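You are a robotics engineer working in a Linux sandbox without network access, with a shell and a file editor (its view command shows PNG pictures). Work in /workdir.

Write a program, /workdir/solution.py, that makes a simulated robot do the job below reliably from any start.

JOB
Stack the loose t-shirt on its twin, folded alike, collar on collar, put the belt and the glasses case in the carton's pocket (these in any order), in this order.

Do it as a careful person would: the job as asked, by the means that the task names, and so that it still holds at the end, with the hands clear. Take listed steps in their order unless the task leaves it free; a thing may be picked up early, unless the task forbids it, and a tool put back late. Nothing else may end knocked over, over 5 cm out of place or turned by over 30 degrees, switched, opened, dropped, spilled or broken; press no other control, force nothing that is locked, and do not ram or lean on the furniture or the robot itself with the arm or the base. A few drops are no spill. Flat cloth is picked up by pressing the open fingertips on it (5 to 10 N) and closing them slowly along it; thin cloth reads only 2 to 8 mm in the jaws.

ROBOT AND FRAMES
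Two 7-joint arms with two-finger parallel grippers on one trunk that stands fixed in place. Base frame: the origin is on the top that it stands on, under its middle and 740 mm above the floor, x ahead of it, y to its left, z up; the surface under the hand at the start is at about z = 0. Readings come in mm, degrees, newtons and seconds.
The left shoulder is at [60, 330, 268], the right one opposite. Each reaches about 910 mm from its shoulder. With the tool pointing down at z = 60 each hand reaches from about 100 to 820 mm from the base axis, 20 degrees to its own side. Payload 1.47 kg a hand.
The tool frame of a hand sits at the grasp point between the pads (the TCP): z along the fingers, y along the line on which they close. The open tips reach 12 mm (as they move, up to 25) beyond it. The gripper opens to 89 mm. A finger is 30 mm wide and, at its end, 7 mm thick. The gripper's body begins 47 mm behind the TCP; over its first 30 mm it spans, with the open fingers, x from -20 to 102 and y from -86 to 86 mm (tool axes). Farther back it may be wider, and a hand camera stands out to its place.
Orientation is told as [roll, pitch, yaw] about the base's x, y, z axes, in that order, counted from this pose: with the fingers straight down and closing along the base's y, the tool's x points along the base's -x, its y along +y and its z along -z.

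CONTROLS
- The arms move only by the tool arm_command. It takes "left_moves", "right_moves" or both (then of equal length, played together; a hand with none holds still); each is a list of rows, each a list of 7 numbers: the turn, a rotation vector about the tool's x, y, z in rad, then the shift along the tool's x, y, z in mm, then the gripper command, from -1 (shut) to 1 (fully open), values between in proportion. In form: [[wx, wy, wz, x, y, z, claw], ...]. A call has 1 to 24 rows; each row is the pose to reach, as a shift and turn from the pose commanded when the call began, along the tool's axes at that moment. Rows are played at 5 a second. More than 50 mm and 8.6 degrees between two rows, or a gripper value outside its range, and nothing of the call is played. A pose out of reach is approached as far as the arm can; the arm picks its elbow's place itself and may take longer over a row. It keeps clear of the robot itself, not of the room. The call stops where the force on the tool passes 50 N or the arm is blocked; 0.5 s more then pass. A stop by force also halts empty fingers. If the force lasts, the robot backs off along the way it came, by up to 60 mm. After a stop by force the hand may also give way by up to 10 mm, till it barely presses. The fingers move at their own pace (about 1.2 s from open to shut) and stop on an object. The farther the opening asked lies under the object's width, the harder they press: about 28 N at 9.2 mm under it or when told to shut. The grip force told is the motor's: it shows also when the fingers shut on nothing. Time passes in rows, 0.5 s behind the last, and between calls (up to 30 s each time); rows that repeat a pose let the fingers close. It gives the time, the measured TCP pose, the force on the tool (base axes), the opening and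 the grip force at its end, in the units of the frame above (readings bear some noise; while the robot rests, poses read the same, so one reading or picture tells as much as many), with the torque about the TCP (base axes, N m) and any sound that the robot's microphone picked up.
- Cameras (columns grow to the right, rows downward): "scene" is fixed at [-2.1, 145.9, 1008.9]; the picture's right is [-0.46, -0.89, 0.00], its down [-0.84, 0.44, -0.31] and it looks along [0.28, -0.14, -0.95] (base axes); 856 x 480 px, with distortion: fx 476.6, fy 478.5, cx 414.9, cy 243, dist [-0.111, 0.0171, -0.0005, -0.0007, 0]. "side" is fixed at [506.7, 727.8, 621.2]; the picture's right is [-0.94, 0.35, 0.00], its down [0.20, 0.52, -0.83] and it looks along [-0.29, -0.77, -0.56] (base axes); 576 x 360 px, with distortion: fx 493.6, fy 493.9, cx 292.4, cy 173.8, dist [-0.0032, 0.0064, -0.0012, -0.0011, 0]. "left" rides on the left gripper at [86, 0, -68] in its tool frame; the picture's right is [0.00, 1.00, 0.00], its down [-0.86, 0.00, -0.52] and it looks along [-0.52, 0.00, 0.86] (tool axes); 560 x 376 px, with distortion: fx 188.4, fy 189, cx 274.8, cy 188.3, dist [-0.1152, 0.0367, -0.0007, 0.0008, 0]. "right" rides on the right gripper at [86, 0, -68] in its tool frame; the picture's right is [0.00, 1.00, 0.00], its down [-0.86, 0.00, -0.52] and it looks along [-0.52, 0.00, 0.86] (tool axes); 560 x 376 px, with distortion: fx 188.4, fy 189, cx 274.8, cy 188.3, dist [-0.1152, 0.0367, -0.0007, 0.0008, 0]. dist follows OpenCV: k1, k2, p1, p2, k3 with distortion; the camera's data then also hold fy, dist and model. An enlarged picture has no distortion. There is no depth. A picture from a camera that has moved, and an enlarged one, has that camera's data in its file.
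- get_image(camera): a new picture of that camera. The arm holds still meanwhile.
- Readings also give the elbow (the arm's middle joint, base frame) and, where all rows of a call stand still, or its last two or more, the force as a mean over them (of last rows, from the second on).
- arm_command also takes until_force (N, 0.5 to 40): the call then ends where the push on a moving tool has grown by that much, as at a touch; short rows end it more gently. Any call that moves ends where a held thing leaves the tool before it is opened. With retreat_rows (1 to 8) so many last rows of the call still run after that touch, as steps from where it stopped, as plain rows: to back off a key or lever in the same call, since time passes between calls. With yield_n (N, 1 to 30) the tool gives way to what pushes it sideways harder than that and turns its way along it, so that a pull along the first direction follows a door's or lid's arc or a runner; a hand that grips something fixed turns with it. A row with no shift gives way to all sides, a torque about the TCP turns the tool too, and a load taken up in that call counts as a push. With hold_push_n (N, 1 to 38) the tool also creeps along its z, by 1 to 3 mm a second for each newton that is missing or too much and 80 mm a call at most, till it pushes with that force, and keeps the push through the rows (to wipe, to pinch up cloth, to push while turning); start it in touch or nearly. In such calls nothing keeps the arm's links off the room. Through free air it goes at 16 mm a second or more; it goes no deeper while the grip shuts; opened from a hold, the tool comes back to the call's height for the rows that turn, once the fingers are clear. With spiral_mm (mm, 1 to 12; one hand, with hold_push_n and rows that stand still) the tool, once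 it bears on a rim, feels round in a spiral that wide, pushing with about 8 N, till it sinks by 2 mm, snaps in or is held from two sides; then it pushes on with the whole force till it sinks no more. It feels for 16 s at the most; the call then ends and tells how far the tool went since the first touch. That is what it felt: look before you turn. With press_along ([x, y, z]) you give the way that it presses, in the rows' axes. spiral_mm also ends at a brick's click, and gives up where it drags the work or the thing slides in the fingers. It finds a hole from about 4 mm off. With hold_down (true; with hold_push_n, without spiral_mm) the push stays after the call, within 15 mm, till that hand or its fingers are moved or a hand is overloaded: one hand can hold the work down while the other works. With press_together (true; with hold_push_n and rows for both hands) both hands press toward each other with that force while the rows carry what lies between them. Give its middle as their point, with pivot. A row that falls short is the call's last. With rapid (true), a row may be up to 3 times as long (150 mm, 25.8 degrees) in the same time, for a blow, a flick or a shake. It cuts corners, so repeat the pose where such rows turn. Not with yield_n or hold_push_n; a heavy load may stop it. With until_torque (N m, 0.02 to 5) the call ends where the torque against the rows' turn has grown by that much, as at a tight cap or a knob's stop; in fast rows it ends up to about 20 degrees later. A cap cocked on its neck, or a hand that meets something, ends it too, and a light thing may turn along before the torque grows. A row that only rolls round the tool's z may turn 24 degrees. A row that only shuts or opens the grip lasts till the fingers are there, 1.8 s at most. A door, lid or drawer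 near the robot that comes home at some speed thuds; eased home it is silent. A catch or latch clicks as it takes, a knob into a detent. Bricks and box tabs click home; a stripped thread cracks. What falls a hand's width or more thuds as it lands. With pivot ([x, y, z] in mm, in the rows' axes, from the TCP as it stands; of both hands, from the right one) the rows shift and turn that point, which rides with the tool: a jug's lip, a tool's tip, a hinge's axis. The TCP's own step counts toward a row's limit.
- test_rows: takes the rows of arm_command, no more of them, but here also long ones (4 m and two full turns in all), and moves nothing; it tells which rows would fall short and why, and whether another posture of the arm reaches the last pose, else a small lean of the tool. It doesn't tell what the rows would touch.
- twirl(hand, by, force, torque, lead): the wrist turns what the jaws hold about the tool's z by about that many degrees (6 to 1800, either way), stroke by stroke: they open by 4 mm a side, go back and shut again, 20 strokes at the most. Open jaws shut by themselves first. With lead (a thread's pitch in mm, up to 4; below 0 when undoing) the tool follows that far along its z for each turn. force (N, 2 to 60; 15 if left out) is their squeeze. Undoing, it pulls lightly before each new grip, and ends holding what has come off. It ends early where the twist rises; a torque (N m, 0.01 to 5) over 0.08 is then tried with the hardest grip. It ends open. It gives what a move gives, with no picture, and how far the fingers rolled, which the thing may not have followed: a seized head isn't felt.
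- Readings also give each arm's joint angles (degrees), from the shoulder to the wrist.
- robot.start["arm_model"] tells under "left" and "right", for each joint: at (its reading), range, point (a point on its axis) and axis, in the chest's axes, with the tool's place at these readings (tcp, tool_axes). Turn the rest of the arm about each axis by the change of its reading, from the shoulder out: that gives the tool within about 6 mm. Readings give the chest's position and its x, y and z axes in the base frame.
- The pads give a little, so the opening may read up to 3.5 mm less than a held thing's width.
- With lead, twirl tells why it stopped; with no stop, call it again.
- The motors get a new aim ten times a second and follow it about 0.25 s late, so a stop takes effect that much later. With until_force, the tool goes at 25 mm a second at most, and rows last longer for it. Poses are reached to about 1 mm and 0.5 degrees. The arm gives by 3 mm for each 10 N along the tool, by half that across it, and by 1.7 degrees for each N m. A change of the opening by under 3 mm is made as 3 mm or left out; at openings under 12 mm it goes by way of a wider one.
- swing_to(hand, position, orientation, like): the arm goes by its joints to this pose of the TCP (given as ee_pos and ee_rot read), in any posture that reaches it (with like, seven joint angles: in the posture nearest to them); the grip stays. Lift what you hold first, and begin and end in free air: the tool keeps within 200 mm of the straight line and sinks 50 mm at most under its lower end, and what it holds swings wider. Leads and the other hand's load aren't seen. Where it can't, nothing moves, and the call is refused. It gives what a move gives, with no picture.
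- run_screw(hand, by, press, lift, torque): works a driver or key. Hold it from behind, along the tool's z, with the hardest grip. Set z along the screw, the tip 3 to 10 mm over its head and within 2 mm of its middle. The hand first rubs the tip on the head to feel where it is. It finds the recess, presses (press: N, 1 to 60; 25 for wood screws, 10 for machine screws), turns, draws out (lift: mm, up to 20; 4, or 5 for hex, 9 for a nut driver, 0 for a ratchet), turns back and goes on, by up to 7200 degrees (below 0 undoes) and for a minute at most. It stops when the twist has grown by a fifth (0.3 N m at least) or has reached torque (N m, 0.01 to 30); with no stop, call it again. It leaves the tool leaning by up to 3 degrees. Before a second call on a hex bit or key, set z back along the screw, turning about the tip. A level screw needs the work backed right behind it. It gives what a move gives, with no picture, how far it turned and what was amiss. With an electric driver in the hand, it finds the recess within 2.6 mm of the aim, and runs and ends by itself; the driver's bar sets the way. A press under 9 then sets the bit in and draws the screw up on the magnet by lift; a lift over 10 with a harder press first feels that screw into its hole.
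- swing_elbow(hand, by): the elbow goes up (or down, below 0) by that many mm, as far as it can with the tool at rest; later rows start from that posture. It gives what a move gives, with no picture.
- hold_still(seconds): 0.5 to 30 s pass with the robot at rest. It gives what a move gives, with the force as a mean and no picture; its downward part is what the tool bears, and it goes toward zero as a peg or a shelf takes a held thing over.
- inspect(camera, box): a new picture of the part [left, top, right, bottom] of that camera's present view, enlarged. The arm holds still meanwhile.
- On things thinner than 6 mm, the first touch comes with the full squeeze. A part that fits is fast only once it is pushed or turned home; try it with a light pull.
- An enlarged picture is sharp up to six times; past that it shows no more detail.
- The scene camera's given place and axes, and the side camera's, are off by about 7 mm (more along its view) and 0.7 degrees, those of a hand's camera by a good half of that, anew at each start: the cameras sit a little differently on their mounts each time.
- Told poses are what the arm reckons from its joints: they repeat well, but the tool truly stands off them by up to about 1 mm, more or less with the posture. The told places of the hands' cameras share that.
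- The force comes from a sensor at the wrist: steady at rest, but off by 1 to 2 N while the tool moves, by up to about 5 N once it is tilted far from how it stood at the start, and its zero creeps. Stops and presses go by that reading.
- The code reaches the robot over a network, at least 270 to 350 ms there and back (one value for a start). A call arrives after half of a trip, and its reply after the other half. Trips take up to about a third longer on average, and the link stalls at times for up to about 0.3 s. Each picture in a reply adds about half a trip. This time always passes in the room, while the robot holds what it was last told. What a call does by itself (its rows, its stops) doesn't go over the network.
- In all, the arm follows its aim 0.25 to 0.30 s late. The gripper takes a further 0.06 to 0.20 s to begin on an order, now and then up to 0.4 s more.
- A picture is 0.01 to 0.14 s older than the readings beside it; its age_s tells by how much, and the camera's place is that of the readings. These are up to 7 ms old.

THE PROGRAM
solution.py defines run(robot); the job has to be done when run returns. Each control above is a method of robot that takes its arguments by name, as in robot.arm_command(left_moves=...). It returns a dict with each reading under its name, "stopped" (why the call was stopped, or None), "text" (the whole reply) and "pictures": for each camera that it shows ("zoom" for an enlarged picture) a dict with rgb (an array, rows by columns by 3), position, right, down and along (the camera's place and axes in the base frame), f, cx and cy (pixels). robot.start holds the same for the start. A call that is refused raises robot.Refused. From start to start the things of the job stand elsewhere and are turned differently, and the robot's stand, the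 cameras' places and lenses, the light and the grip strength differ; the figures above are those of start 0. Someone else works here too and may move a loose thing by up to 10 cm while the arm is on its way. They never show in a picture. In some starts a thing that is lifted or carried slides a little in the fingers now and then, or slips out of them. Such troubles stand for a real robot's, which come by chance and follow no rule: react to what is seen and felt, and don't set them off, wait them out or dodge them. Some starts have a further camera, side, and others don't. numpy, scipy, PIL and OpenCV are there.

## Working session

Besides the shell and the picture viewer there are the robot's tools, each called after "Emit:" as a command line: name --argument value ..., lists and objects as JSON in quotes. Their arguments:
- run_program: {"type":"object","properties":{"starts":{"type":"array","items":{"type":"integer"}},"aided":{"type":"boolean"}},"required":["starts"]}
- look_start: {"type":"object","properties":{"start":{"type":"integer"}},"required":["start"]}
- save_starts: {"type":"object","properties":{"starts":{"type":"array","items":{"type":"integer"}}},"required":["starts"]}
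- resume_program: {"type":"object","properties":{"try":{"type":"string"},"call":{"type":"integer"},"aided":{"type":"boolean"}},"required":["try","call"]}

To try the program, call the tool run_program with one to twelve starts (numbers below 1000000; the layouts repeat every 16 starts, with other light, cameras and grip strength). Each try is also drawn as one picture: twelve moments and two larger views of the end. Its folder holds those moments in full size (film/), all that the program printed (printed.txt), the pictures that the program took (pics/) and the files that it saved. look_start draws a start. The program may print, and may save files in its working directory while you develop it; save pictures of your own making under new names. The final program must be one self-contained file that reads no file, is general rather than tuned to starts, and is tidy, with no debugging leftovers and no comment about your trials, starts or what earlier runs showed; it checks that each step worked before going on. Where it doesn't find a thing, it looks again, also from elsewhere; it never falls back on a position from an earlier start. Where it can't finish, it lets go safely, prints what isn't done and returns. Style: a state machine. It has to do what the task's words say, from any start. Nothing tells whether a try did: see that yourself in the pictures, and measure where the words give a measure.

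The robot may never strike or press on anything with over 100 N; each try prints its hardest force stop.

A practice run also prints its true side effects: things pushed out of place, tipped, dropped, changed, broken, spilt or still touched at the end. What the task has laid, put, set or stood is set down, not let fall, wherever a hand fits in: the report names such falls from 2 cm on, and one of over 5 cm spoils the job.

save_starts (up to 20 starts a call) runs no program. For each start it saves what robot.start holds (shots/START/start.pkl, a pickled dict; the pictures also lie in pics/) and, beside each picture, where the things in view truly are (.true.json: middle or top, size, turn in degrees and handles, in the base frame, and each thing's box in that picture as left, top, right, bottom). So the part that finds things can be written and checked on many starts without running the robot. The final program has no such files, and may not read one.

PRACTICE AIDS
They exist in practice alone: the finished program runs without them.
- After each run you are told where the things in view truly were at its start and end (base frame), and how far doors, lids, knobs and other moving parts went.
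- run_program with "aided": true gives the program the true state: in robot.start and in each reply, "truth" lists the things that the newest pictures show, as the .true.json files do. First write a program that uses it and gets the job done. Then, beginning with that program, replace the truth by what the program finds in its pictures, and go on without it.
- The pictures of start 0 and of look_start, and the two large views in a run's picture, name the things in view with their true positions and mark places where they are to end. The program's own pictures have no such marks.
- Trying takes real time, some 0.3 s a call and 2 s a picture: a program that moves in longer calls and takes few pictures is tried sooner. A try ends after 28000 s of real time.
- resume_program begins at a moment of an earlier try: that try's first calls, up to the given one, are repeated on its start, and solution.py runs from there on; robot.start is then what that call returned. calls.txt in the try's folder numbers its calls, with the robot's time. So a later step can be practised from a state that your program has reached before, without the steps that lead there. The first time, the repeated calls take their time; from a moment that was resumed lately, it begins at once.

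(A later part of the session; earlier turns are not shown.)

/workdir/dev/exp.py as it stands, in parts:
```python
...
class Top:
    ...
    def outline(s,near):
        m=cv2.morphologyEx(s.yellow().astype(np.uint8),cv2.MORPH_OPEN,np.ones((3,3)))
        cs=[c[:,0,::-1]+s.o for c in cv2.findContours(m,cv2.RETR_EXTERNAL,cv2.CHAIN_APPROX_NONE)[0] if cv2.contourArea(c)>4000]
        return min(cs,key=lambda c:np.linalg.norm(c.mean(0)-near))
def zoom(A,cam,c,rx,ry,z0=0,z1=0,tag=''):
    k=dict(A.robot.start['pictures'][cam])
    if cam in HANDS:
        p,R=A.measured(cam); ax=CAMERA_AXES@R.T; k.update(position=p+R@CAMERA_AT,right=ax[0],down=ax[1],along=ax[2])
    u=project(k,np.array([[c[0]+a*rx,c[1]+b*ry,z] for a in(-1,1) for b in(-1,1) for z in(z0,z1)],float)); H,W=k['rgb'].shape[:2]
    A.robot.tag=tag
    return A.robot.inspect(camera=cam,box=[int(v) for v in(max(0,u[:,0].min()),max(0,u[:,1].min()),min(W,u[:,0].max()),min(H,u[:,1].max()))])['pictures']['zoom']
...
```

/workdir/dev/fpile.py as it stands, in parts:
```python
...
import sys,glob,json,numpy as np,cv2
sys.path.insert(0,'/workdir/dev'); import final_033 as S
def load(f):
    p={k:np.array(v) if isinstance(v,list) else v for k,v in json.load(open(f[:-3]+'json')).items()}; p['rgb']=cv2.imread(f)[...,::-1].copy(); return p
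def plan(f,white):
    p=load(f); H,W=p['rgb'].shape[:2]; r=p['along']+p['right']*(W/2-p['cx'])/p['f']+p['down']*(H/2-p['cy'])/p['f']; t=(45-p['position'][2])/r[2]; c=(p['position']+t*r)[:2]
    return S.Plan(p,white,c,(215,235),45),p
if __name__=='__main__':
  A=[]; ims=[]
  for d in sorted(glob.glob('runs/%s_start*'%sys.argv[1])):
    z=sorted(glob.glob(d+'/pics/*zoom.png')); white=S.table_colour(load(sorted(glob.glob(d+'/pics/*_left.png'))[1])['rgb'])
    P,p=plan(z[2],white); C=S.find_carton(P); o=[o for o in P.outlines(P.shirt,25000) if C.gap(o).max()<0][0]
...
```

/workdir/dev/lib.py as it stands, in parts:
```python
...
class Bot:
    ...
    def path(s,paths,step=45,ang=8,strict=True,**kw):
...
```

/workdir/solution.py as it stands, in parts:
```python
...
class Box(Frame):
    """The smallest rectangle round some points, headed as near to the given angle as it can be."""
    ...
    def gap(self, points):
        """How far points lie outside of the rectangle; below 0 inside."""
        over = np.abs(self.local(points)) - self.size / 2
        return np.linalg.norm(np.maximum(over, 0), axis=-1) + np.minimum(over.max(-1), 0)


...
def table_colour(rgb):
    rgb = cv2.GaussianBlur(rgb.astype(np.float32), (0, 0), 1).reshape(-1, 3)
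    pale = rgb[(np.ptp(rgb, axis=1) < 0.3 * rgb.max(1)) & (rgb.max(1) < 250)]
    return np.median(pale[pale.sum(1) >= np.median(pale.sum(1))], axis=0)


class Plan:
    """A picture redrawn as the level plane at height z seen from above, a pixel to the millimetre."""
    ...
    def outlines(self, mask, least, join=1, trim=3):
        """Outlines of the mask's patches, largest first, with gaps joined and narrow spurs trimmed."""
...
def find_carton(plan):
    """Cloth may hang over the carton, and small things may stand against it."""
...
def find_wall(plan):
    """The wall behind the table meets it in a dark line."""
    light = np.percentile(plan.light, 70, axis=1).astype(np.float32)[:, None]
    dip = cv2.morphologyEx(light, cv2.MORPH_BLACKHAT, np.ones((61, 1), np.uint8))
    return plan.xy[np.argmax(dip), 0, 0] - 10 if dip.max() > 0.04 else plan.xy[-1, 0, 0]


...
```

Emit:
run_program --starts '[1072,1073,1074,1076,1077,1078,1080,1084,1085,1086]'

```text
start 1072: the program ran to its end; ended at 135 s after 63 calls; force stops 0; side effects: none; picture: runs/041_start1072/film.png
truly, at the start (base frame, mm): yellow t-shirt middle [536.0, -81.0, 30.0], its own corners (two of the hem, then the upper outer ends) [[505.0, -103.0, 7.0], [533.0, -100.0, 1.0], [609.0, -153.0, 1.0], [488.0, 11.0, 1.0]], the middle of its top edge [573.0, -47.0, 1.0], 21% lying open; belt middle [129.0, 42.0, 13.0], turned -114.0 degrees; carton's pocket top [446.0, 108.0, 4.0], turned -88.0 degrees; glasses case middle [225.0, 121.0, 18.0], turned 17.0 degrees; folded yellow t-shirt middle [437.0, 269.0, 14.0], turned -88.0 degrees; returns carton middle [441.0, 227.0, 23.0], turned -88.0 degrees; scrap tray middle [378.0, 517.0, 20.0], turned -90.0 degrees; blue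 roller middle [398.0, 654.0, 40.0], turned -90.0 degrees
truly, at the end (base frame, mm): yellow t-shirt middle [536.0, -81.0, 30.0], its own corners (two of the hem, then the upper outer ends) [[505.0, -103.0, 7.0], [533.0, -100.0, 1.0], [609.0, -153.0, 1.0], [488.0, 11.0, 1.0]], the middle of its top edge [573.0, -47.0, 1.0], 21% lying open; belt middle [129.0, 42.0, 13.0], turned -114.0 degrees; carton's pocket top [446.0, 108.0, 4.0], turned -88.0 degrees; glasses case middle [225.0, 121.0, 18.0], turned 17.0 degrees; little bottle middle [324.0, -497.0, 39.0], turned -45.0 degrees; little bottle middle [456.0, -501.0, 39.0], turned -120.0 degrees; soap middle [390.0, -525.0, 28.0], turned -82.0 degrees; nail brush middle [324.0, -565.0, 35.0], turned -96.0 degrees; little bottle middle [456.0, -565.0, 39.0], turned -95.0 degrees; scrap tray middle [378.0, 517.0, 20.0], turned -90.0 degrees; soap middle [390.0, -605.0, 28.0], turned -96.0 degrees; little bottle middle [456.0, -629.0, 39.0], turned -70.0 degrees; gift box middle [338.0, -565.0, 17.0], turned 0.0 degrees; blue roller middle [398.0, 654.0, 40.0], turned -90.0 degrees; folded yellow t-shirt middle [437.0, 269.0, 14.0], turned -88.0 degrees; returns carton middle [441.0, 227.0, 23.0], turned -88.0 degrees
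spread: attempt to get argmax of an empty sequence
spread: attempt to get argmax of an empty sequence
spread: attempt to get argmax of an empty sequence
draw_out: attempt to get argmax of an empty sequence
draw_out: attempt to get argmax of an empty sequence
draw_out: attempt to get argmax of an empty sequence
spread: attempt to get argmax of an empty sequence
spread: attempt to get argmax of an empty sequence
spread: attempt to get argmax of an empty sequence
draw_out: attempt to get argmax of an empty sequence
draw_out: attempt to get argmax of an empty sequence
Not done: the t-shirt is not stacked neatly on its twin.
Not done: the glasses case is not in the pocket.
Not done: the belt is not in the pocket.

start 1073: the program ran to its end; ended at 413 s after 186 calls; force stops 0; side effects: none; picture: runs/041_start1073/film.png
truly, at the start (base frame, mm): yellow t-shirt middle [431.0, 84.0, 30.0], its own corners (two of the hem, then the upper outer ends) [[404.0, 58.0, 8.0], [431.0, 65.0, 1.0], [514.0, 23.0, 1.0], [371.0, 170.0, 1.0]], the middle of its top edge [463.0, 123.0, 1.0], 22% lying open; belt middle [192.0, 356.0, 13.0], turned -164.0 degrees; carton's pocket top [463.0, 307.0, 4.0], turned -92.0 degrees; glasses case middle [209.0, 522.0, 18.0], turned 22.0 degrees; thumb nut middle [311.0, 985.0, 70.0], turned -90.0 degrees
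truly, at the end (base frame, mm): yellow t-shirt middle [464.0, 476.0, 38.0], its own corners (two of the hem, then the upper outer ends) [[550.0, 484.0, 38.0], [541.0, 445.0, 32.0], [485.0, 416.0, 42.0], [511.0, 520.0, 34.0]], the middle of its top edge [577.0, 470.0, 26.0], 27% lying open; belt middle [397.0, 314.0, 17.0], turned 74.0 degrees; carton's pocket top [464.0, 308.0, 4.0], turned -91.0 degrees; glasses case middle [525.0, 300.0, 22.0], turned -92.0 degrees; little bottle middle [456.0, -429.0, 39.0], turned -70.0 degrees; soap middle [390.0, -405.0, 28.0], turned -96.0 degrees; nail brush middle [324.0, -365.0, 35.0], turned -96.0 degrees; little bottle middle [456.0, -365.0, 39.0], turned -95.0 degrees; folded yellow t-shirt middle [467.0, 469.0, 14.0], turned -92.0 degrees; returns carton middle [467.0, 427.0, 23.0], turned -91.0 degrees; soap middle [390.0, -325.0, 28.0], turned -82.0 degrees; little bottle middle [324.0, -297.0, 39.0], turned -45.0 degrees; little bottle middle [456.0, -301.0, 39.0], turned -120.0 degrees; gift box middle [338.0, -365.0, 17.0], turned 0.0 degrees; pink towel middle [339.0, -646.0, 4.0], its own corners [[188.0, -502.0, 3.0], [196.0, -780.0, 7.0], [487.0, -793.0, 3.0], [487.0, -497.0, 3.0]], 97% lying open; scrap tray middle [378.0, 717.0, 20.0], turned -90.0 degrees

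start 1074: the program ran to its end; ended at 365 s after 159 calls; force stops 0; side effects: none; picture: runs/041_start1074/film.png
truly, at the start (base frame, mm): yellow t-shirt middle [463.0, -113.0, 30.0], its own corners (two of the hem, then the upper outer ends) [[428.0, -128.0, 7.0], [455.0, -131.0, 1.0], [516.0, -202.0, 1.0], [440.0, -12.0, 1.0]], the middle of its top edge [507.0, -90.0, 1.0], 21% lying open; belt middle [243.0, 125.0, 13.0], turned -174.0 degrees; carton's pocket top [433.0, 116.0, 4.0], turned -90.0 degrees; glasses case middle [176.0, 239.0, 18.0], turned 157.0 degrees; folded yellow t-shirt middle [431.0, 277.0, 14.0], turned -91.0 degrees; returns carton middle [433.0, 235.0, 23.0], turned -90.0 degrees; scrap tray middle [378.0, 517.0, 20.0], turned -90.0 degrees
truly, at the end (base frame, mm): yellow t-shirt middle [424.0, 280.0, 37.0], its own corners (two of the hem, then the upper outer ends) [[521.0, 312.0, 34.0], [512.0, 225.0, 32.0], [456.0, 247.0, 32.0], [478.0, 331.0, 34.0]], the middle of its top edge [533.0, 275.0, 27.0], 28% lying open; belt middle [355.0, 117.0, 17.0], turned 96.0 degrees; carton's pocket top [433.0, 116.0, 4.0], turned -90.0 degrees; glasses case middle [482.0, 116.0, 22.0], turned -90.0 degrees; little bottle middle [324.0, -497.0, 39.0], turned -45.0 degrees; little bottle middle [456.0, -501.0, 39.0], turned -120.0 degrees; soap middle [390.0, -525.0, 28.0], turned -82.0 degrees; nail brush middle [324.0, -565.0, 35.0], turned -96.0 degrees; little bottle middle [456.0, -565.0, 39.0], turned -95.0 degrees; scrap tray middle [378.0, 517.0, 20.0], turned -90.0 degrees; soap middle [390.0, -605.0, 28.0], turned -96.0 degrees; little bottle middle [456.0, -629.0, 39.0], turned -70.0 degrees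; gift box middle [338.0, -565.0, 17.0], turned 0.0 degrees; folded yellow t-shirt middle [432.0, 277.0, 14.0], turned -91.0 degrees; blue roller middle [398.0, 654.0, 40.0], turned -90.0 degrees; returns carton middle [433.0, 235.0, 23.0], turned -90.0 degrees

start 1076: the program ran to its end; ended at 368 s after 159 calls; force stops 0; side effects: none; picture: runs/041_start1076/film.png
truly, at the start (base frame, mm): yellow t-shirt middle [518.0, -102.0, 30.0], its own corners (two of the hem, then the upper outer ends) [[482.0, -115.0, 8.0], [510.0, -120.0, 1.0], [567.0, -193.0, 1.0], [500.0, 0.0, 1.0]], the middle of its top edge [563.0, -81.0, 2.0], 21% lying open; belt middle [139.0, 177.0, 13.0], turned -34.0 degrees; carton's pocket top [453.0, 116.0, 4.0], turned -92.0 degrees; glasses case middle [231.0, 173.0, 18.0], turned 179.0 degrees; folded yellow t-shirt middle [456.0, 278.0, 14.0], turned -92.0 degrees; returns carton middle [457.0, 235.0, 23.0], turned -92.0 degrees; scrap tray middle [378.0, 517.0, 20.0], turned -90.0 degrees; blue roller middle [398.0, 654.0, 40.0], turned -90.0 degrees; blue roller middle [398.0, 706.0, 40.0], turned -90.0 degrees
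truly, at the end (base frame, mm): yellow t-shirt middle [446.0, 280.0, 37.0], its own corners (two of the hem, then the upper outer ends) [[536.0, 294.0, 36.0], [537.0, 246.0, 35.0], [492.0, 255.0, 33.0], [492.0, 333.0, 37.0]], the middle of its top edge [559.0, 268.0, 28.0], 27% lying open; belt middle [377.0, 128.0, 17.0], turned -66.0 degrees; carton's pocket top [453.0, 116.0, 4.0], turned -92.0 degrees; glasses case middle [501.0, 118.0, 22.0], turned -91.0 degrees; little bottle middle [324.0, -497.0, 39.0], turned -45.0 degrees; little bottle middle [456.0, -501.0, 39.0], turned -120.0 degrees; soap middle [390.0, -525.0, 28.0], turned -82.0 degrees; nail brush middle [324.0, -565.0, 35.0], turned -96.0 degrees; little bottle middle [456.0, -565.0, 39.0], turned -95.0 degrees; scrap tray middle [378.0, 517.0, 20.0], turned -90.0 degrees; soap middle [390.0, -605.0, 28.0], turned -96.0 degrees; little bottle middle [456.0, -629.0, 39.0], turned -70.0 degrees; gift box middle [338.0, -565.0, 17.0], turned 0.0 degrees; blue roller middle [398.0, 654.0, 40.0], turned -90.0 degrees; folded yellow t-shirt middle [457.0, 278.0, 14.0], turned -92.0 degrees; returns carton middle [457.0, 235.0, 23.0], turned -92.0 degrees

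start 1077: the program ran to its end; ended at 354 s after 159 calls; force stops 0; side effects: none; picture: runs/041_start1077/film.png
truly, at the start (base frame, mm): yellow t-shirt middle [488.0, -113.0, 30.0], its own corners (two of the hem, then the upper outer ends) [[454.0, -129.0, 7.0], [481.0, -131.0, 1.0], [545.0, -199.0, 1.0], [461.0, -13.0, 1.0]], the middle of its top edge [531.0, -88.0, 1.0], 21% lying open; belt middle [227.0, 73.0, 13.0], turned -96.0 degrees; carton's pocket top [431.0, 110.0, 4.0], turned -92.0 degrees; glasses case middle [173.0, 235.0, 18.0], turned 42.0 degrees; folded yellow t-shirt middle [435.0, 272.0, 14.0], turned -93.0 degrees; returns carton middle [436.0, 229.0, 23.0], turned -92.0 degrees; scrap tray middle [378.0, 517.0, 20.0], turned -90.0 degrees; little bottle middle [456.0, -501.0, 39.0], turned -120.0 degrees; little bottle middle [324.0, -497.0, 39.0], turned -45.0 degrees
truly, at the end (base frame, mm): yellow t-shirt middle [430.0, 271.0, 37.0], its own corners (two of the hem, then the upper outer ends) [[517.0, 275.0, 41.0], [508.0, 233.0, 35.0], [482.0, 219.0, 38.0], [466.0, 329.0, 36.0]], the middle of its top edge [542.0, 272.0, 26.0], 27% lying open; belt middle [354.0, 116.0, 17.0], turned -159.0 degrees; carton's pocket top [431.0, 110.0, 4.0], turned -92.0 degrees; glasses case middle [481.0, 108.0, 22.0], turned 88.0 degrees; little bottle middle [324.0, -497.0, 39.0], turned -45.0 degrees; little bottle middle [456.0, -501.0, 39.0], turned -120.0 degrees; soap middle [390.0, -525.0, 28.0], turned -82.0 degrees; nail brush middle [324.0, -565.0, 35.0], turned -96.0 degrees; little bottle middle [456.0, -565.0, 39.0], turned -95.0 degrees; scrap tray middle [378.0, 517.0, 20.0], turned -90.0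 degrees; soap middle [390.0, -605.0, 28.0], turned -96.0 degrees; little bottle middle [456.0, -629.0, 39.0], turned -70.0 degrees; gift box middle [338.0, -565.0, 17.0], turned 0.0 degrees; blue roller middle [398.0, 654.0, 40.0], turned -90.0 degrees; folded yellow t-shirt middle [435.0, 272.0, 14.0], turned -93.0 degrees; returns carton middle [436.0, 229.0, 23.0], turned -92.0 degrees

start 1078: the program ran to its end; ended at 394 s after 165 calls; force stops 0; side effects: none; picture: runs/041_start1078/film.png
truly, at the start (base frame, mm): yellow t-shirt middle [490.0, -109.0, 30.0], its own corners (two of the hem, then the upper outer ends) [[452.0, -110.0, 8.0], [476.0, -123.0, 1.0], [510.0, -210.0, 1.0], [502.0, -6.0, 1.0]], the middle of its top edge [539.0, -101.0, 1.0], 21% lying open; belt middle [187.0, 109.0, 13.0], turned -90.0 degrees; carton's pocket top [436.0, 104.0, 4.0], turned -89.0 degrees; glasses case middle [186.0, 244.0, 18.0], turned -31.0 degrees; folded yellow t-shirt middle [431.0, 266.0, 14.0], turned -90.0 degrees; returns carton middle [434.0, 223.0, 23.0], turned -89.0 degrees; scrap tray middle [378.0, 517.0, 20.0], turned -90.0 degrees
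truly, at the end (base frame, mm): yellow t-shirt middle [421.0, 277.0, 37.0], its own corners (two of the hem, then the upper outer ends) [[516.0, 306.0, 40.0], [512.0, 245.0, 31.0], [444.0, 227.0, 34.0], [467.0, 314.0, 33.0]], the middle of its top edge [531.0, 269.0, 26.0], 26% lying open; belt middle [364.0, 101.0, 17.0], turned -119.0 degrees; carton's pocket top [436.0, 104.0, 4.0], turned -89.0 degrees; glasses case middle [496.0, 104.0, 22.0], turned 91.0 degrees; little bottle middle [324.0, -497.0, 39.0], turned -45.0 degrees; little bottle middle [456.0, -501.0, 39.0], turned -120.0 degrees; soap middle [390.0, -525.0, 28.0], turned -82.0 degrees; nail brush middle [324.0, -565.0, 35.0], turned -96.0 degrees; little bottle middle [456.0, -565.0, 39.0], turned -95.0 degrees; scrap tray middle [378.0, 517.0, 20.0], turned -90.0 degrees; soap middle [390.0, -605.0, 28.0], turned -96.0 degrees; little bottle middle [456.0, -629.0, 39.0], turned -70.0 degrees; gift box middle [338.0, -565.0, 17.0], turned 0.0 degrees; blue roller middle [398.0, 654.0, 40.0], turned -90.0 degrees; folded yellow t-shirt middle [432.0, 266.0, 14.0], turned -89.0 degrees; returns carton middle [434.0, 223.0, 23.0], turned -89.0 degrees

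start 1080: the program ran to its end; ended at 429 s after 186 calls; force stops 0; side effects: none; picture: runs/041_start1080/film.png
truly, at the start (base frame, mm): yellow t-shirt middle [521.0, 205.0, 30.0], its own corners (two of the hem, then the upper outer ends) [[494.0, 179.0, 8.0], [521.0, 186.0, 1.0], [604.0, 144.0, 1.0], [461.0, 290.0, 1.0]], the middle of its top edge [553.0, 244.0, 1.0], 21% lying open; belt middle [141.0, 600.0, 13.0], turned 0.0 degrees; carton's pocket top [424.0, 409.0, 4.0], turned -91.0 degrees; glasses case middle [180.0, 440.0, 18.0], turned -99.0 degrees; little bottle middle [324.0, -197.0, 39.0], turned -45.0 degrees; little bottle middle [456.0, -201.0, 39.0], turned -120.0 degrees; soap middle [390.0, -225.0, 28.0], turned -82.0 degrees; scrap tray middle [378.0, 817.0, 20.0], turned -90.0 degrees; nail brush middle [324.0, -265.0, 35.0], turned -96.0 degrees
truly, at the end (base frame, mm): yellow t-shirt middle [402.0, 577.0, 38.0], its own corners (two of the hem, then the upper outer ends) [[504.0, 618.0, 35.0], [480.0, 558.0, 36.0], [444.0, 516.0, 38.0], [442.0, 606.0, 31.0]], the middle of its top edge [512.0, 582.0, 27.0], 27% lying open; belt middle [356.0, 403.0, 17.0], turned -149.0 degrees; carton's pocket top [426.0, 409.0, 4.0], turned -89.0 degrees; glasses case middle [485.0, 411.0, 22.0], turned -88.0 degrees; returns carton middle [425.0, 528.0, 23.0], turned -89.0 degrees; little bottle middle [456.0, -329.0, 39.0], turned -70.0 degrees; pink towel middle [338.0, -546.0, 4.0], its own corners [[188.0, -402.0, 3.0], [196.0, -680.0, 7.0], [487.0, -693.0, 3.0], [487.0, -397.0, 3.0]], 97% lying open; soap middle [390.0, -305.0, 28.0], turned -96.0 degrees; folded yellow t-shirt middle [422.0, 572.0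, 14.0], turned -90.0 degrees; nail brush middle [324.0, -265.0, 35.0], turned -96.0 degrees; little bottle middle [456.0, -265.0, 39.0], turned -95.0 degrees; soap middle [390.0, -225.0, 28.0], turned -82.0 degrees; gift box middle [338.0, -265.0, 17.0], turned 0.0 degrees; little bottle middle [324.0, -197.0, 39.0], turned -45.0 degrees; little bottle middle [456.0, -201.0, 39.0], turned -120.0 degrees

start 1084: the program ran to its end; ended at 355 s after 159 calls; force stops 0; side effects: none; picture: runs/041_start1084/film.png
truly, at the start (base frame, mm): yellow t-shirt middle [532.0, -78.0, 30.0], its own corners (two of the hem, then the upper outer ends) [[502.0, -101.0, 8.0], [529.0, -97.0, 1.0], [607.0, -149.0, 1.0], [482.0, 13.0, 1.0]], the middle of its top edge [568.0, -44.0, 1.0], 21% lying open; belt middle [89.0, 180.0, 13.0], turned -5.0 degrees; carton's pocket top [514.0, 114.0, 4.0], turned -90.0 degrees; glasses case middle [231.0, 212.0, 18.0], turned 170.0 degrees; folded yellow t-shirt middle [511.0, 276.0, 14.0], turned -90.0 degrees; returns carton middle [514.0, 233.0, 23.0], turned -90.0 degrees; scrap tray middle [378.0, 517.0, 20.0], turned -90.0 degrees
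truly, at the end (base frame, mm): yellow t-shirt middle [498.0, 277.0, 38.0], its own corners (two of the hem, then the upper outer ends) [[596.0, 298.0, 38.0], [589.0, 237.0, 33.0], [546.0, 242.0, 34.0], [532.0, 306.0, 37.0]], the middle of its top edge [611.0, 278.0, 31.0], 27% lying open; belt middle [440.0, 110.0, 17.0], turned -6.0 degrees; carton's pocket top [514.0, 114.0, 4.0], turned -90.0 degrees; glasses case middle [568.0, 112.0, 22.0], turned -91.0 degrees; little bottle middle [324.0, -497.0, 39.0], turned -45.0 degrees; little bottle middle [456.0, -501.0, 39.0], turned -120.0 degrees; soap middle [390.0, -525.0, 28.0], turned -82.0 degrees; nail brush middle [324.0, -565.0, 35.0], turned -96.0 degrees; little bottle middle [456.0, -565.0, 39.0], turned -95.0 degrees; scrap tray middle [378.0, 517.0, 20.0], turned -90.0 degrees; soap middle [390.0, -605.0, 28.0], turned -96.0 degrees; little bottle middle [456.0, -629.0, 39.0], turned -70.0 degrees; gift box middle [338.0, -565.0, 17.0], turned 0.0 degrees; blue roller middle [398.0, 654.0, 40.0], turned -90.0 degrees; folded yellow t-shirt middle [513.0, 276.0, 14.0], turned -90.0 degrees; blue roller middle [398.0, 706.0, 40.0], turned -90.0 degrees

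start 1085: the program ran to its end; ended at 364 s after 161 calls; force stops 0; side effects: none; picture: runs/041_start1085/film.png
truly, at the start (base frame, mm): yellow t-shirt middle [459.0, -116.0, 30.0], its own corners (two of the hem, then the upper outer ends) [[425.0, -133.0, 8.0], [452.0, -135.0, 1.0], [519.0, -199.0, 1.0], [426.0, -17.0, 1.0]], the middle of its top edge [500.0, -89.0, 1.0], 21% lying open; belt middle [101.0, 73.0, 13.0], turned -163.0 degrees; carton's pocket top [421.0, 106.0, 4.0], turned -92.0 degrees; glasses case middle [88.0, 187.0, 18.0], turned -106.0 degrees; folded yellow t-shirt middle [424.0, 268.0, 14.0], turned -93.0 degrees; returns carton middle [425.0, 225.0, 23.0], turned -92.0 degrees; scrap tray middle [328.0, 517.0, 20.0], turned -90.0 degrees
truly, at the end (base frame, mm): yellow t-shirt middle [415.0, 275.0, 36.0], its own corners (two of the hem, then the upper outer ends) [[516.0, 317.0, 34.0], [505.0, 223.0, 29.0], [447.0, 238.0, 40.0], [466.0, 302.0, 32.0]], the middle of its top edge [527.0, 263.0, 26.0], 27% lying open; belt middle [345.0, 111.0, 17.0], turned 105.0 degrees; carton's pocket top [421.0, 106.0, 4.0], turned -92.0 degrees; glasses case middle [475.0, 103.0, 22.0], turned -92.0 degrees; little bottle middle [406.0, -501.0, 39.0], turned -120.0 degrees; soap middle [340.0, -525.0, 28.0], turned -82.0 degrees; little bottle middle [406.0, -565.0, 39.0], turned -95.0 degrees; little bottle middle [274.0, -497.0, 39.0], turned -45.0 degrees; nail brush middle [274.0, -565.0, 35.0], turned -96.0 degrees; soap middle [340.0, -605.0, 28.0], turned -96.0 degrees; scrap tray middle [328.0, 517.0, 20.0], turned -90.0 degrees; little bottle middle [406.0, -629.0, 39.0], turned -70.0 degrees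; folded yellow t-shirt middle [425.0, 268.0, 14.0], turned -93.0 degrees; gift box middle [288.0, -565.0, 17.0], turned 0.0 degrees; blue roller middle [348.0, 654.0, 40.0], turned -90.0 degrees; returns carton middle [425.0, 225.0, 23.0], turned -92.0 degrees

start 1086: the program ran to its end; ended at 421 s after 186 calls; force stops 0; side effects: none; picture: runs/041_start1086/film.png
truly, at the start (base frame, mm): yellow t-shirt middle [467.0, -48.0, 30.0], its own corners (two of the hem, then the upper outer ends) [[431.0, -60.0, 7.0], [459.0, -65.0, 1.0], [516.0, -138.0, 1.0], [449.0, 55.0, 1.0]], the middle of its top edge [512.0, -26.0, 1.0], 22% lying open; belt middle [172.0, 134.0, 13.0], turned -139.0 degrees; carton's pocket top [503.0, 161.0, 4.0], turned -86.0 degrees; glasses case middle [257.0, 268.0, 18.0], turned -42.0 degrees; folded yellow t-shirt middle [489.0, 322.0, 14.0], turned -86.0 degrees; returns carton middle [495.0, 279.0, 23.0], turned -86.0 degrees; scrap tray middle [378.0, 567.0, 20.0], turned -90.0 degrees
truly, at the end (base frame, mm): yellow t-shirt middle [486.0, 323.0, 37.0], its own corners (two of the hem, then the upper outer ends) [[574.0, 341.0, 39.0], [584.0, 290.0, 36.0], [513.0, 316.0, 35.0], [534.0, 391.0, 40.0]], the middle of its top edge [592.0, 331.0, 30.0], 28% lying open; belt middle [437.0, 153.0, 17.0], turned -164.0 degrees; carton's pocket top [504.0, 160.0, 4.0], turned -85.0 degrees; glasses case middle [564.0, 166.0, 22.0], turned -84.0 degrees; little bottle middle [324.0, -447.0, 39.0], turned -45.0 degrees; soap middle [390.0, -475.0, 28.0], turned -82.0 degrees; nail brush middle [324.0, -515.0, 35.0], turned -96.0 degrees; little bottle middle [456.0, -451.0, 39.0], turned -120.0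 degrees; little bottle middle [456.0, -515.0, 39.0], turned -95.0 degrees; soap middle [390.0, -555.0, 28.0], turned -96.0 degrees; little bottle middle [456.0, -579.0, 39.0], turned -70.0 degrees; gift box middle [338.0, -515.0, 17.0], turned 0.0 degrees; scrap tray middle [378.0, 567.0, 20.0], turned -90.0 degrees; folded yellow t-shirt middle [488.0, 321.0, 14.0], turned -86.0 degrees; returns carton middle [494.0, 279.0, 23.0], turned -85.0 degrees; blue roller middle [398.0, 704.0, 40.0], turned -90.0 degrees
```

```bash
cd /workdir; cat > dev/wall.py <<'EOF'
import sys,glob,numpy as np,cv2
sys.path.insert(0,'/workdir/dev'); sys.path.insert(0,'/workdir')
from fpile import load, plan
import solution as S
from multiprocessing import Pool
import pickle,os
def one(d):
    try:
        z=sorted(glob.glob(d+'/pics/*zoom.png')); L=sorted(glob.glob(d+'/pics/*_left.png')); white=S.table_colour(load(L[1])['rgb'])
        C=S.find_carton(plan(z[2],white)[0]); high=C.outline[:,1].min()
        f=[f for f in L if f<z[3]][-1]; p=load(f)
        P=S.Plan(p,white,(730,high-270),(120,250),0)
        h=load([f for f in L if f<z[3]][-2]); H=S.Plan(h,white,(370,150),(350,700),15); heap=[o for o in H.outlines(H.shirt,8000) if C.gap(o).max()>0][0]
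        Q=S.Plan(p,white,(420,high-340),(230,320),25); others=Q.outlines(Q.coloured&(S.Box(heap).gap(Q.xy)>20),1000,join=5,trim=7)
        low=max([high-600]+[o[:,1].max() for o in others if o[:,1].max()<heap[:,1].min()])
        return dict(d=d,f=f,wall=S.find_wall(P),low=low,high=high,heap=heap,light=P.light.astype(np.float16),x=P.xy[:,0,0],others=[(o.min(0),o.max(0)) for o in others])
    except Exception as e: return dict(d=d,err=repr(e))
if __name__=='__main__':
    D=[d for k in('033','034','035','038','039','040','041') for d in sorted(glob.glob('runs/%s_start*'%k))]
    A=Pool(8).map(one,D); pickle.dump(A,open('/tmp/walls.pkl','wb'))
    by={}
    for a in A:
        n=int(a['d'].split('start')[1])
        by.setdefault(n%16,[]).append('%d:%s'%(n,a.get('err') or '%d/%d'%(a['wall'],a['low'])))
    for k in sorted(by): print(k,*by[k])
    a=[a for a in A if '1072' in a['d']][0]; print(a['f'],a['high'],a['heap'].min(0),a['heap'].max(0),a['others'])
    cv2.imwrite('/tmp/b.png',cv2.resize(cv2.imread(a['f']),None,fx=2,fy=2))
EOF
timeout 200 python3 dev/wall.py
```

```text
0 1008:744/-452 1024:738/-438 1040:743/-440 1056:742/-445 1056:739/-445 1072:748/12
1 1009:749/-246 1025:740/-244 1041:748/-257 1057:739/-243 1073:744/-254
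2 1010:742/-440 1026:739/-445 1042:739/-441 1058:737/-439 1074:743/-422
3 1011:697/-437 1027:682/-444 1043:695/-445 1059:682/-444
4 1012:742/-439 1028:741/-449 1044:740/-445 1060:747/-445 1076:744/-448
5 1013:739/-449 1029:742/-457 1045:743/-446 1061:745/-446 1077:747/-452
6 1014:734/-445 1030:730/-432 1046:742/-444 1062:749/-451 1078:731/-441
7 1015:741/-443 1031:745/-440 1047:746/-436 1063:732/-433
8 1000:736/-138 1016:740/-149 1032:744/-135 1048:739/-140 1064:736/-142 1080:743/-155
9 1001:756/-453 1017:747/-450 1033:744/-446 1049:745/-448 1065:741/-447
10 1002:740/-443 1018:745/-447 1034:735/-425 1050:734/-443 1066:737/-439
11 1003:739/-148 1019:744/-140 1035:737/-139 1051:744/-140 1067:738/-143
12 1004:743/-452 1020:751/-444 1036:742/-451 1052:740/-437 1068:734/-447 1084:746/-441
13 1005:695/-444 1021:682/-443 1037:690/-441 1053:687/-452 1069:688/-433 1085:690/-442
14 1006:738/-390 1022:744/-394 1038:744/-395 1054:740/-385 1070:740/-388 1086:740/-393
15 1007:736/-440 1023:741/-438 1039:737/-442 1055:735/-438
runs/041_start1072/pics/019_left.png 59.0 [333. 167.] [553. 373.] [(array([ 433., -181.]), array([638.,  12.])), (array([ 293., -601.]), array([ 505., -449.]))]
```

View /tmp/b.png

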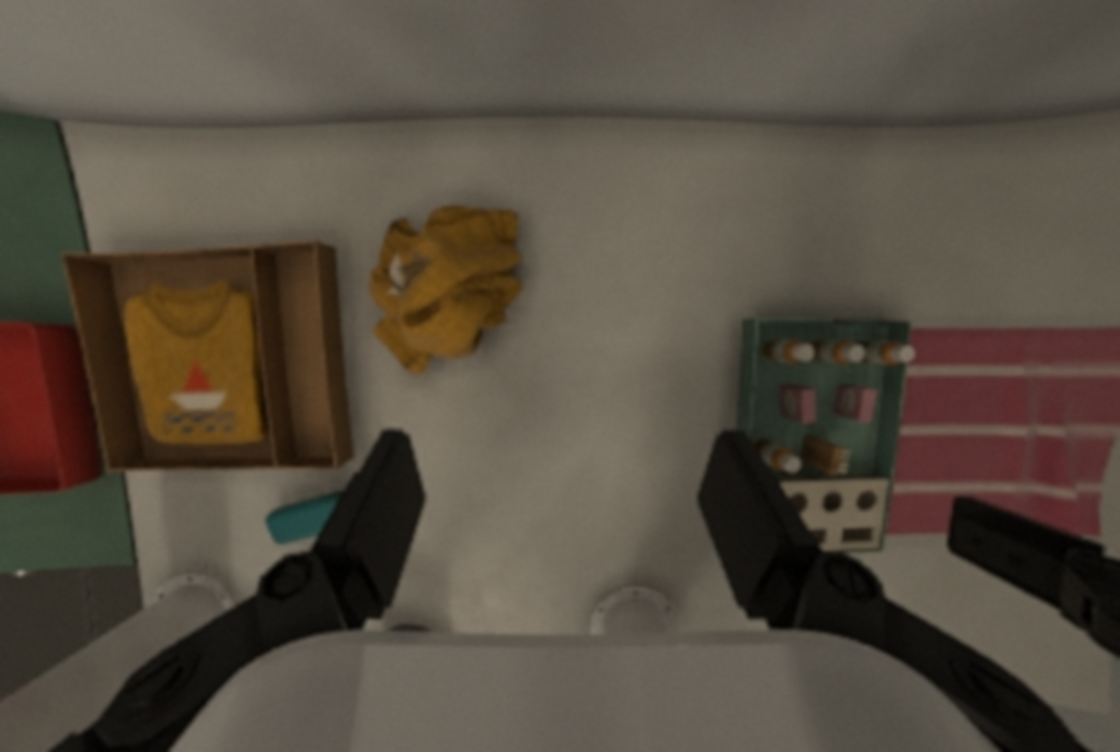

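```bash
cd /workdir && cat > dev/loose.py <<'EOF'
import sys,glob,numpy as np,cv2
sys.path.insert(0,'/workdir/dev'); sys.path.insert(0,'/workdir')
from fpile import load, plan
import solution as S
from multiprocessing import Pool
def one(d):
    z=sorted(glob.glob(d+'/pics/*zoom.png')); L=sorted(glob.glob(d+'/pics/*_left.png')); white=S.table_colour(load(L[1])['rgb'])
    C=S.find_carton(plan(z[2],white)[0])
    h=load([f for f in L if f<z[3]][-2]); H=S.Plan(h,white,(370,150),(350,700),15)
    O=H.outlines(H.shirt,8000)
    tw=[o for o in O if C.gap(o.mean(0))<0]; lo=[o for o in O if C.gap(o.mean(0))>=0]
    return (round(max([C.gap(o).max() for o in tw],default=-99),1),d[5:],[round(C.gap(o).max()) for o in lo],[round(C.gap(o.mean(0))) for o in tw],C.origin.round().tolist(),C.size.round().tolist(),round(C.angle))
if __name__=='__main__':
    D=[d for k in('033','034','035','038','039','040','041') for d in sorted(glob.glob('runs/%s_start*'%k))]
    A=sorted(Pool(8).map(one,D),reverse=True)
    for a in A[:10]: print(*a)
    print('least reach of a heap',min(min(a[2]) for a in A),'most heaps',max(len(a[2]) for a in A))
    d='runs/041_start1072'; z=sorted(glob.glob(d+'/pics/*zoom.png')); L=sorted(glob.glob(d+'/pics/*_left.png')); white=S.table_colour(load(L[1])['rgb']); ims=[]
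    for f in z[:3]:
        P,_=plan(f,white); C=S.find_carton(P); print(f,C.origin,C.size,C.angle)
        im=np.dstack([P.card*255,P.shirt*255,np.clip(P.light*200,0,255)]).astype(np.uint8)[::-1,::-1]; ims.append(im)
    cv2.imwrite('/tmp/b.png',np.hstack(ims))
EOF
timeout 200 python3 dev/loose.py; python3 - <<'EOF'
s=open('/workdir/dev/fpile.py').read().replace("sorted(glob.glob('runs/%s_start*'%sys.argv[1])):","[d for d in sorted(glob.glob('runs/%s_start*'%sys.argv[1])) if not d.endswith('041_start1072')]:")
open('/workdir/dev/fpile.py','w').write(s)
EOF
python3 dev/fpile.py 041
```

```text
1.2 041_start1072 [238] [-101] [449.0, 216.0] [278.0, 310.0] 2
-2.0 039_start1056 [237] [-112] [441.0, 227.0] [282.0, 325.0] 2
-3.4 041_start1074 [286] [-111] [433.0, 247.0] [284.0, 328.0] 0
-5.1 033_start1001 [269] [-108] [441.0, 235.0] [291.0, 337.0] -1
-6.3 040_start1056 [237] [-138] [441.0, 227.0] [282.0, 325.0] 2
-7.6 041_start1077 [272] [-113] [438.0, 227.0] [287.0, 331.0] -3
-8.9 040_start1066 [266] [-117] [409.0, 241.0] [280.0, 324.0] 1
-9.4 041_start1076 [271] [-114] [457.0, 238.0] [288.0, 334.0] -2
-11.0 038_start1041 [260] [-113] [470.0, 423.0] [288.0, 333.0] -2
-11.8 033_start1009 [265] [-114] [472.0, 427.0] [282.0, 326.0] -1
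least reach of a heap 233 most heaps 1
runs/041_start1072/pics/009_zoom.png [445.24977501 234.25670386] [279.44673207 320.69197239] 1.921955943107605
runs/041_start1072/pics/012_zoom.png [443.12324657 218.03347679] [265.38191659 320.622892  ] 1.9556816816329956
runs/041_start1072/pics/014_zoom.png [448.82068029 215.94219186] [278.17273383 310.47399529] 2.188582420349121
041_start1073 twin [223. 184.] front,left,back,right [ 5  4  5 -3] larger [10.  1.] tips [116.   3.] sail [-11.   8.] landings 2
041_start1074 twin [222. 184.] front,left,back,right [3 7 5 5] larger [ 8. 12.] tips [113.  -2.] sail [-14.   5.] landings 1
041_start1076 twin [226. 187.] front,left,back,right [2 1 7 8] larger [10.  8.] tips [114.  -6.] sail [-17.  -1.] landings 1
041_start1077 twin [224. 186.] front,left,back,right [ 8 -4 -1  2] larger [ 7. -2.] tips [120.   3.] sail [-10.   7.] landings 1
041_start1078 twin [218. 180.] front,left,back,right [ 0 11  4 -2] larger [4. 9.] tips [107.  -3.] sail [-16.  11.] landings 2
041_start1080 twin [218. 180.] front,left,back,right [-6  3 11  2] larger [6. 5.] tips [103.   2.] sail [-26.  12.] landings 2
041_start1084 twin [220. 183.] front,left,back,right [-2  4  9  7] larger [ 7. 11.] tips [107.   1.] sail [-23.   2.] landings 1
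041_start1085 twin [219. 181.] front,left,back,right [ 3  7  6 -1] larger [10.  6.] tips [111.  -1.] sail [-14.   3.] landings 1
041_start1086 twin [218. 181.] front,left,back,right [ 6  6 -5  7] larger [ 0. 13.] tips [114.   1.] sail [-14.   4.] landings 2
[  2.2   4.5   4.6   2.6 111.7  -0.3 -16.    5.7] [4.  4.  4.8 3.9 4.8 2.7 5.2 4. ]
```

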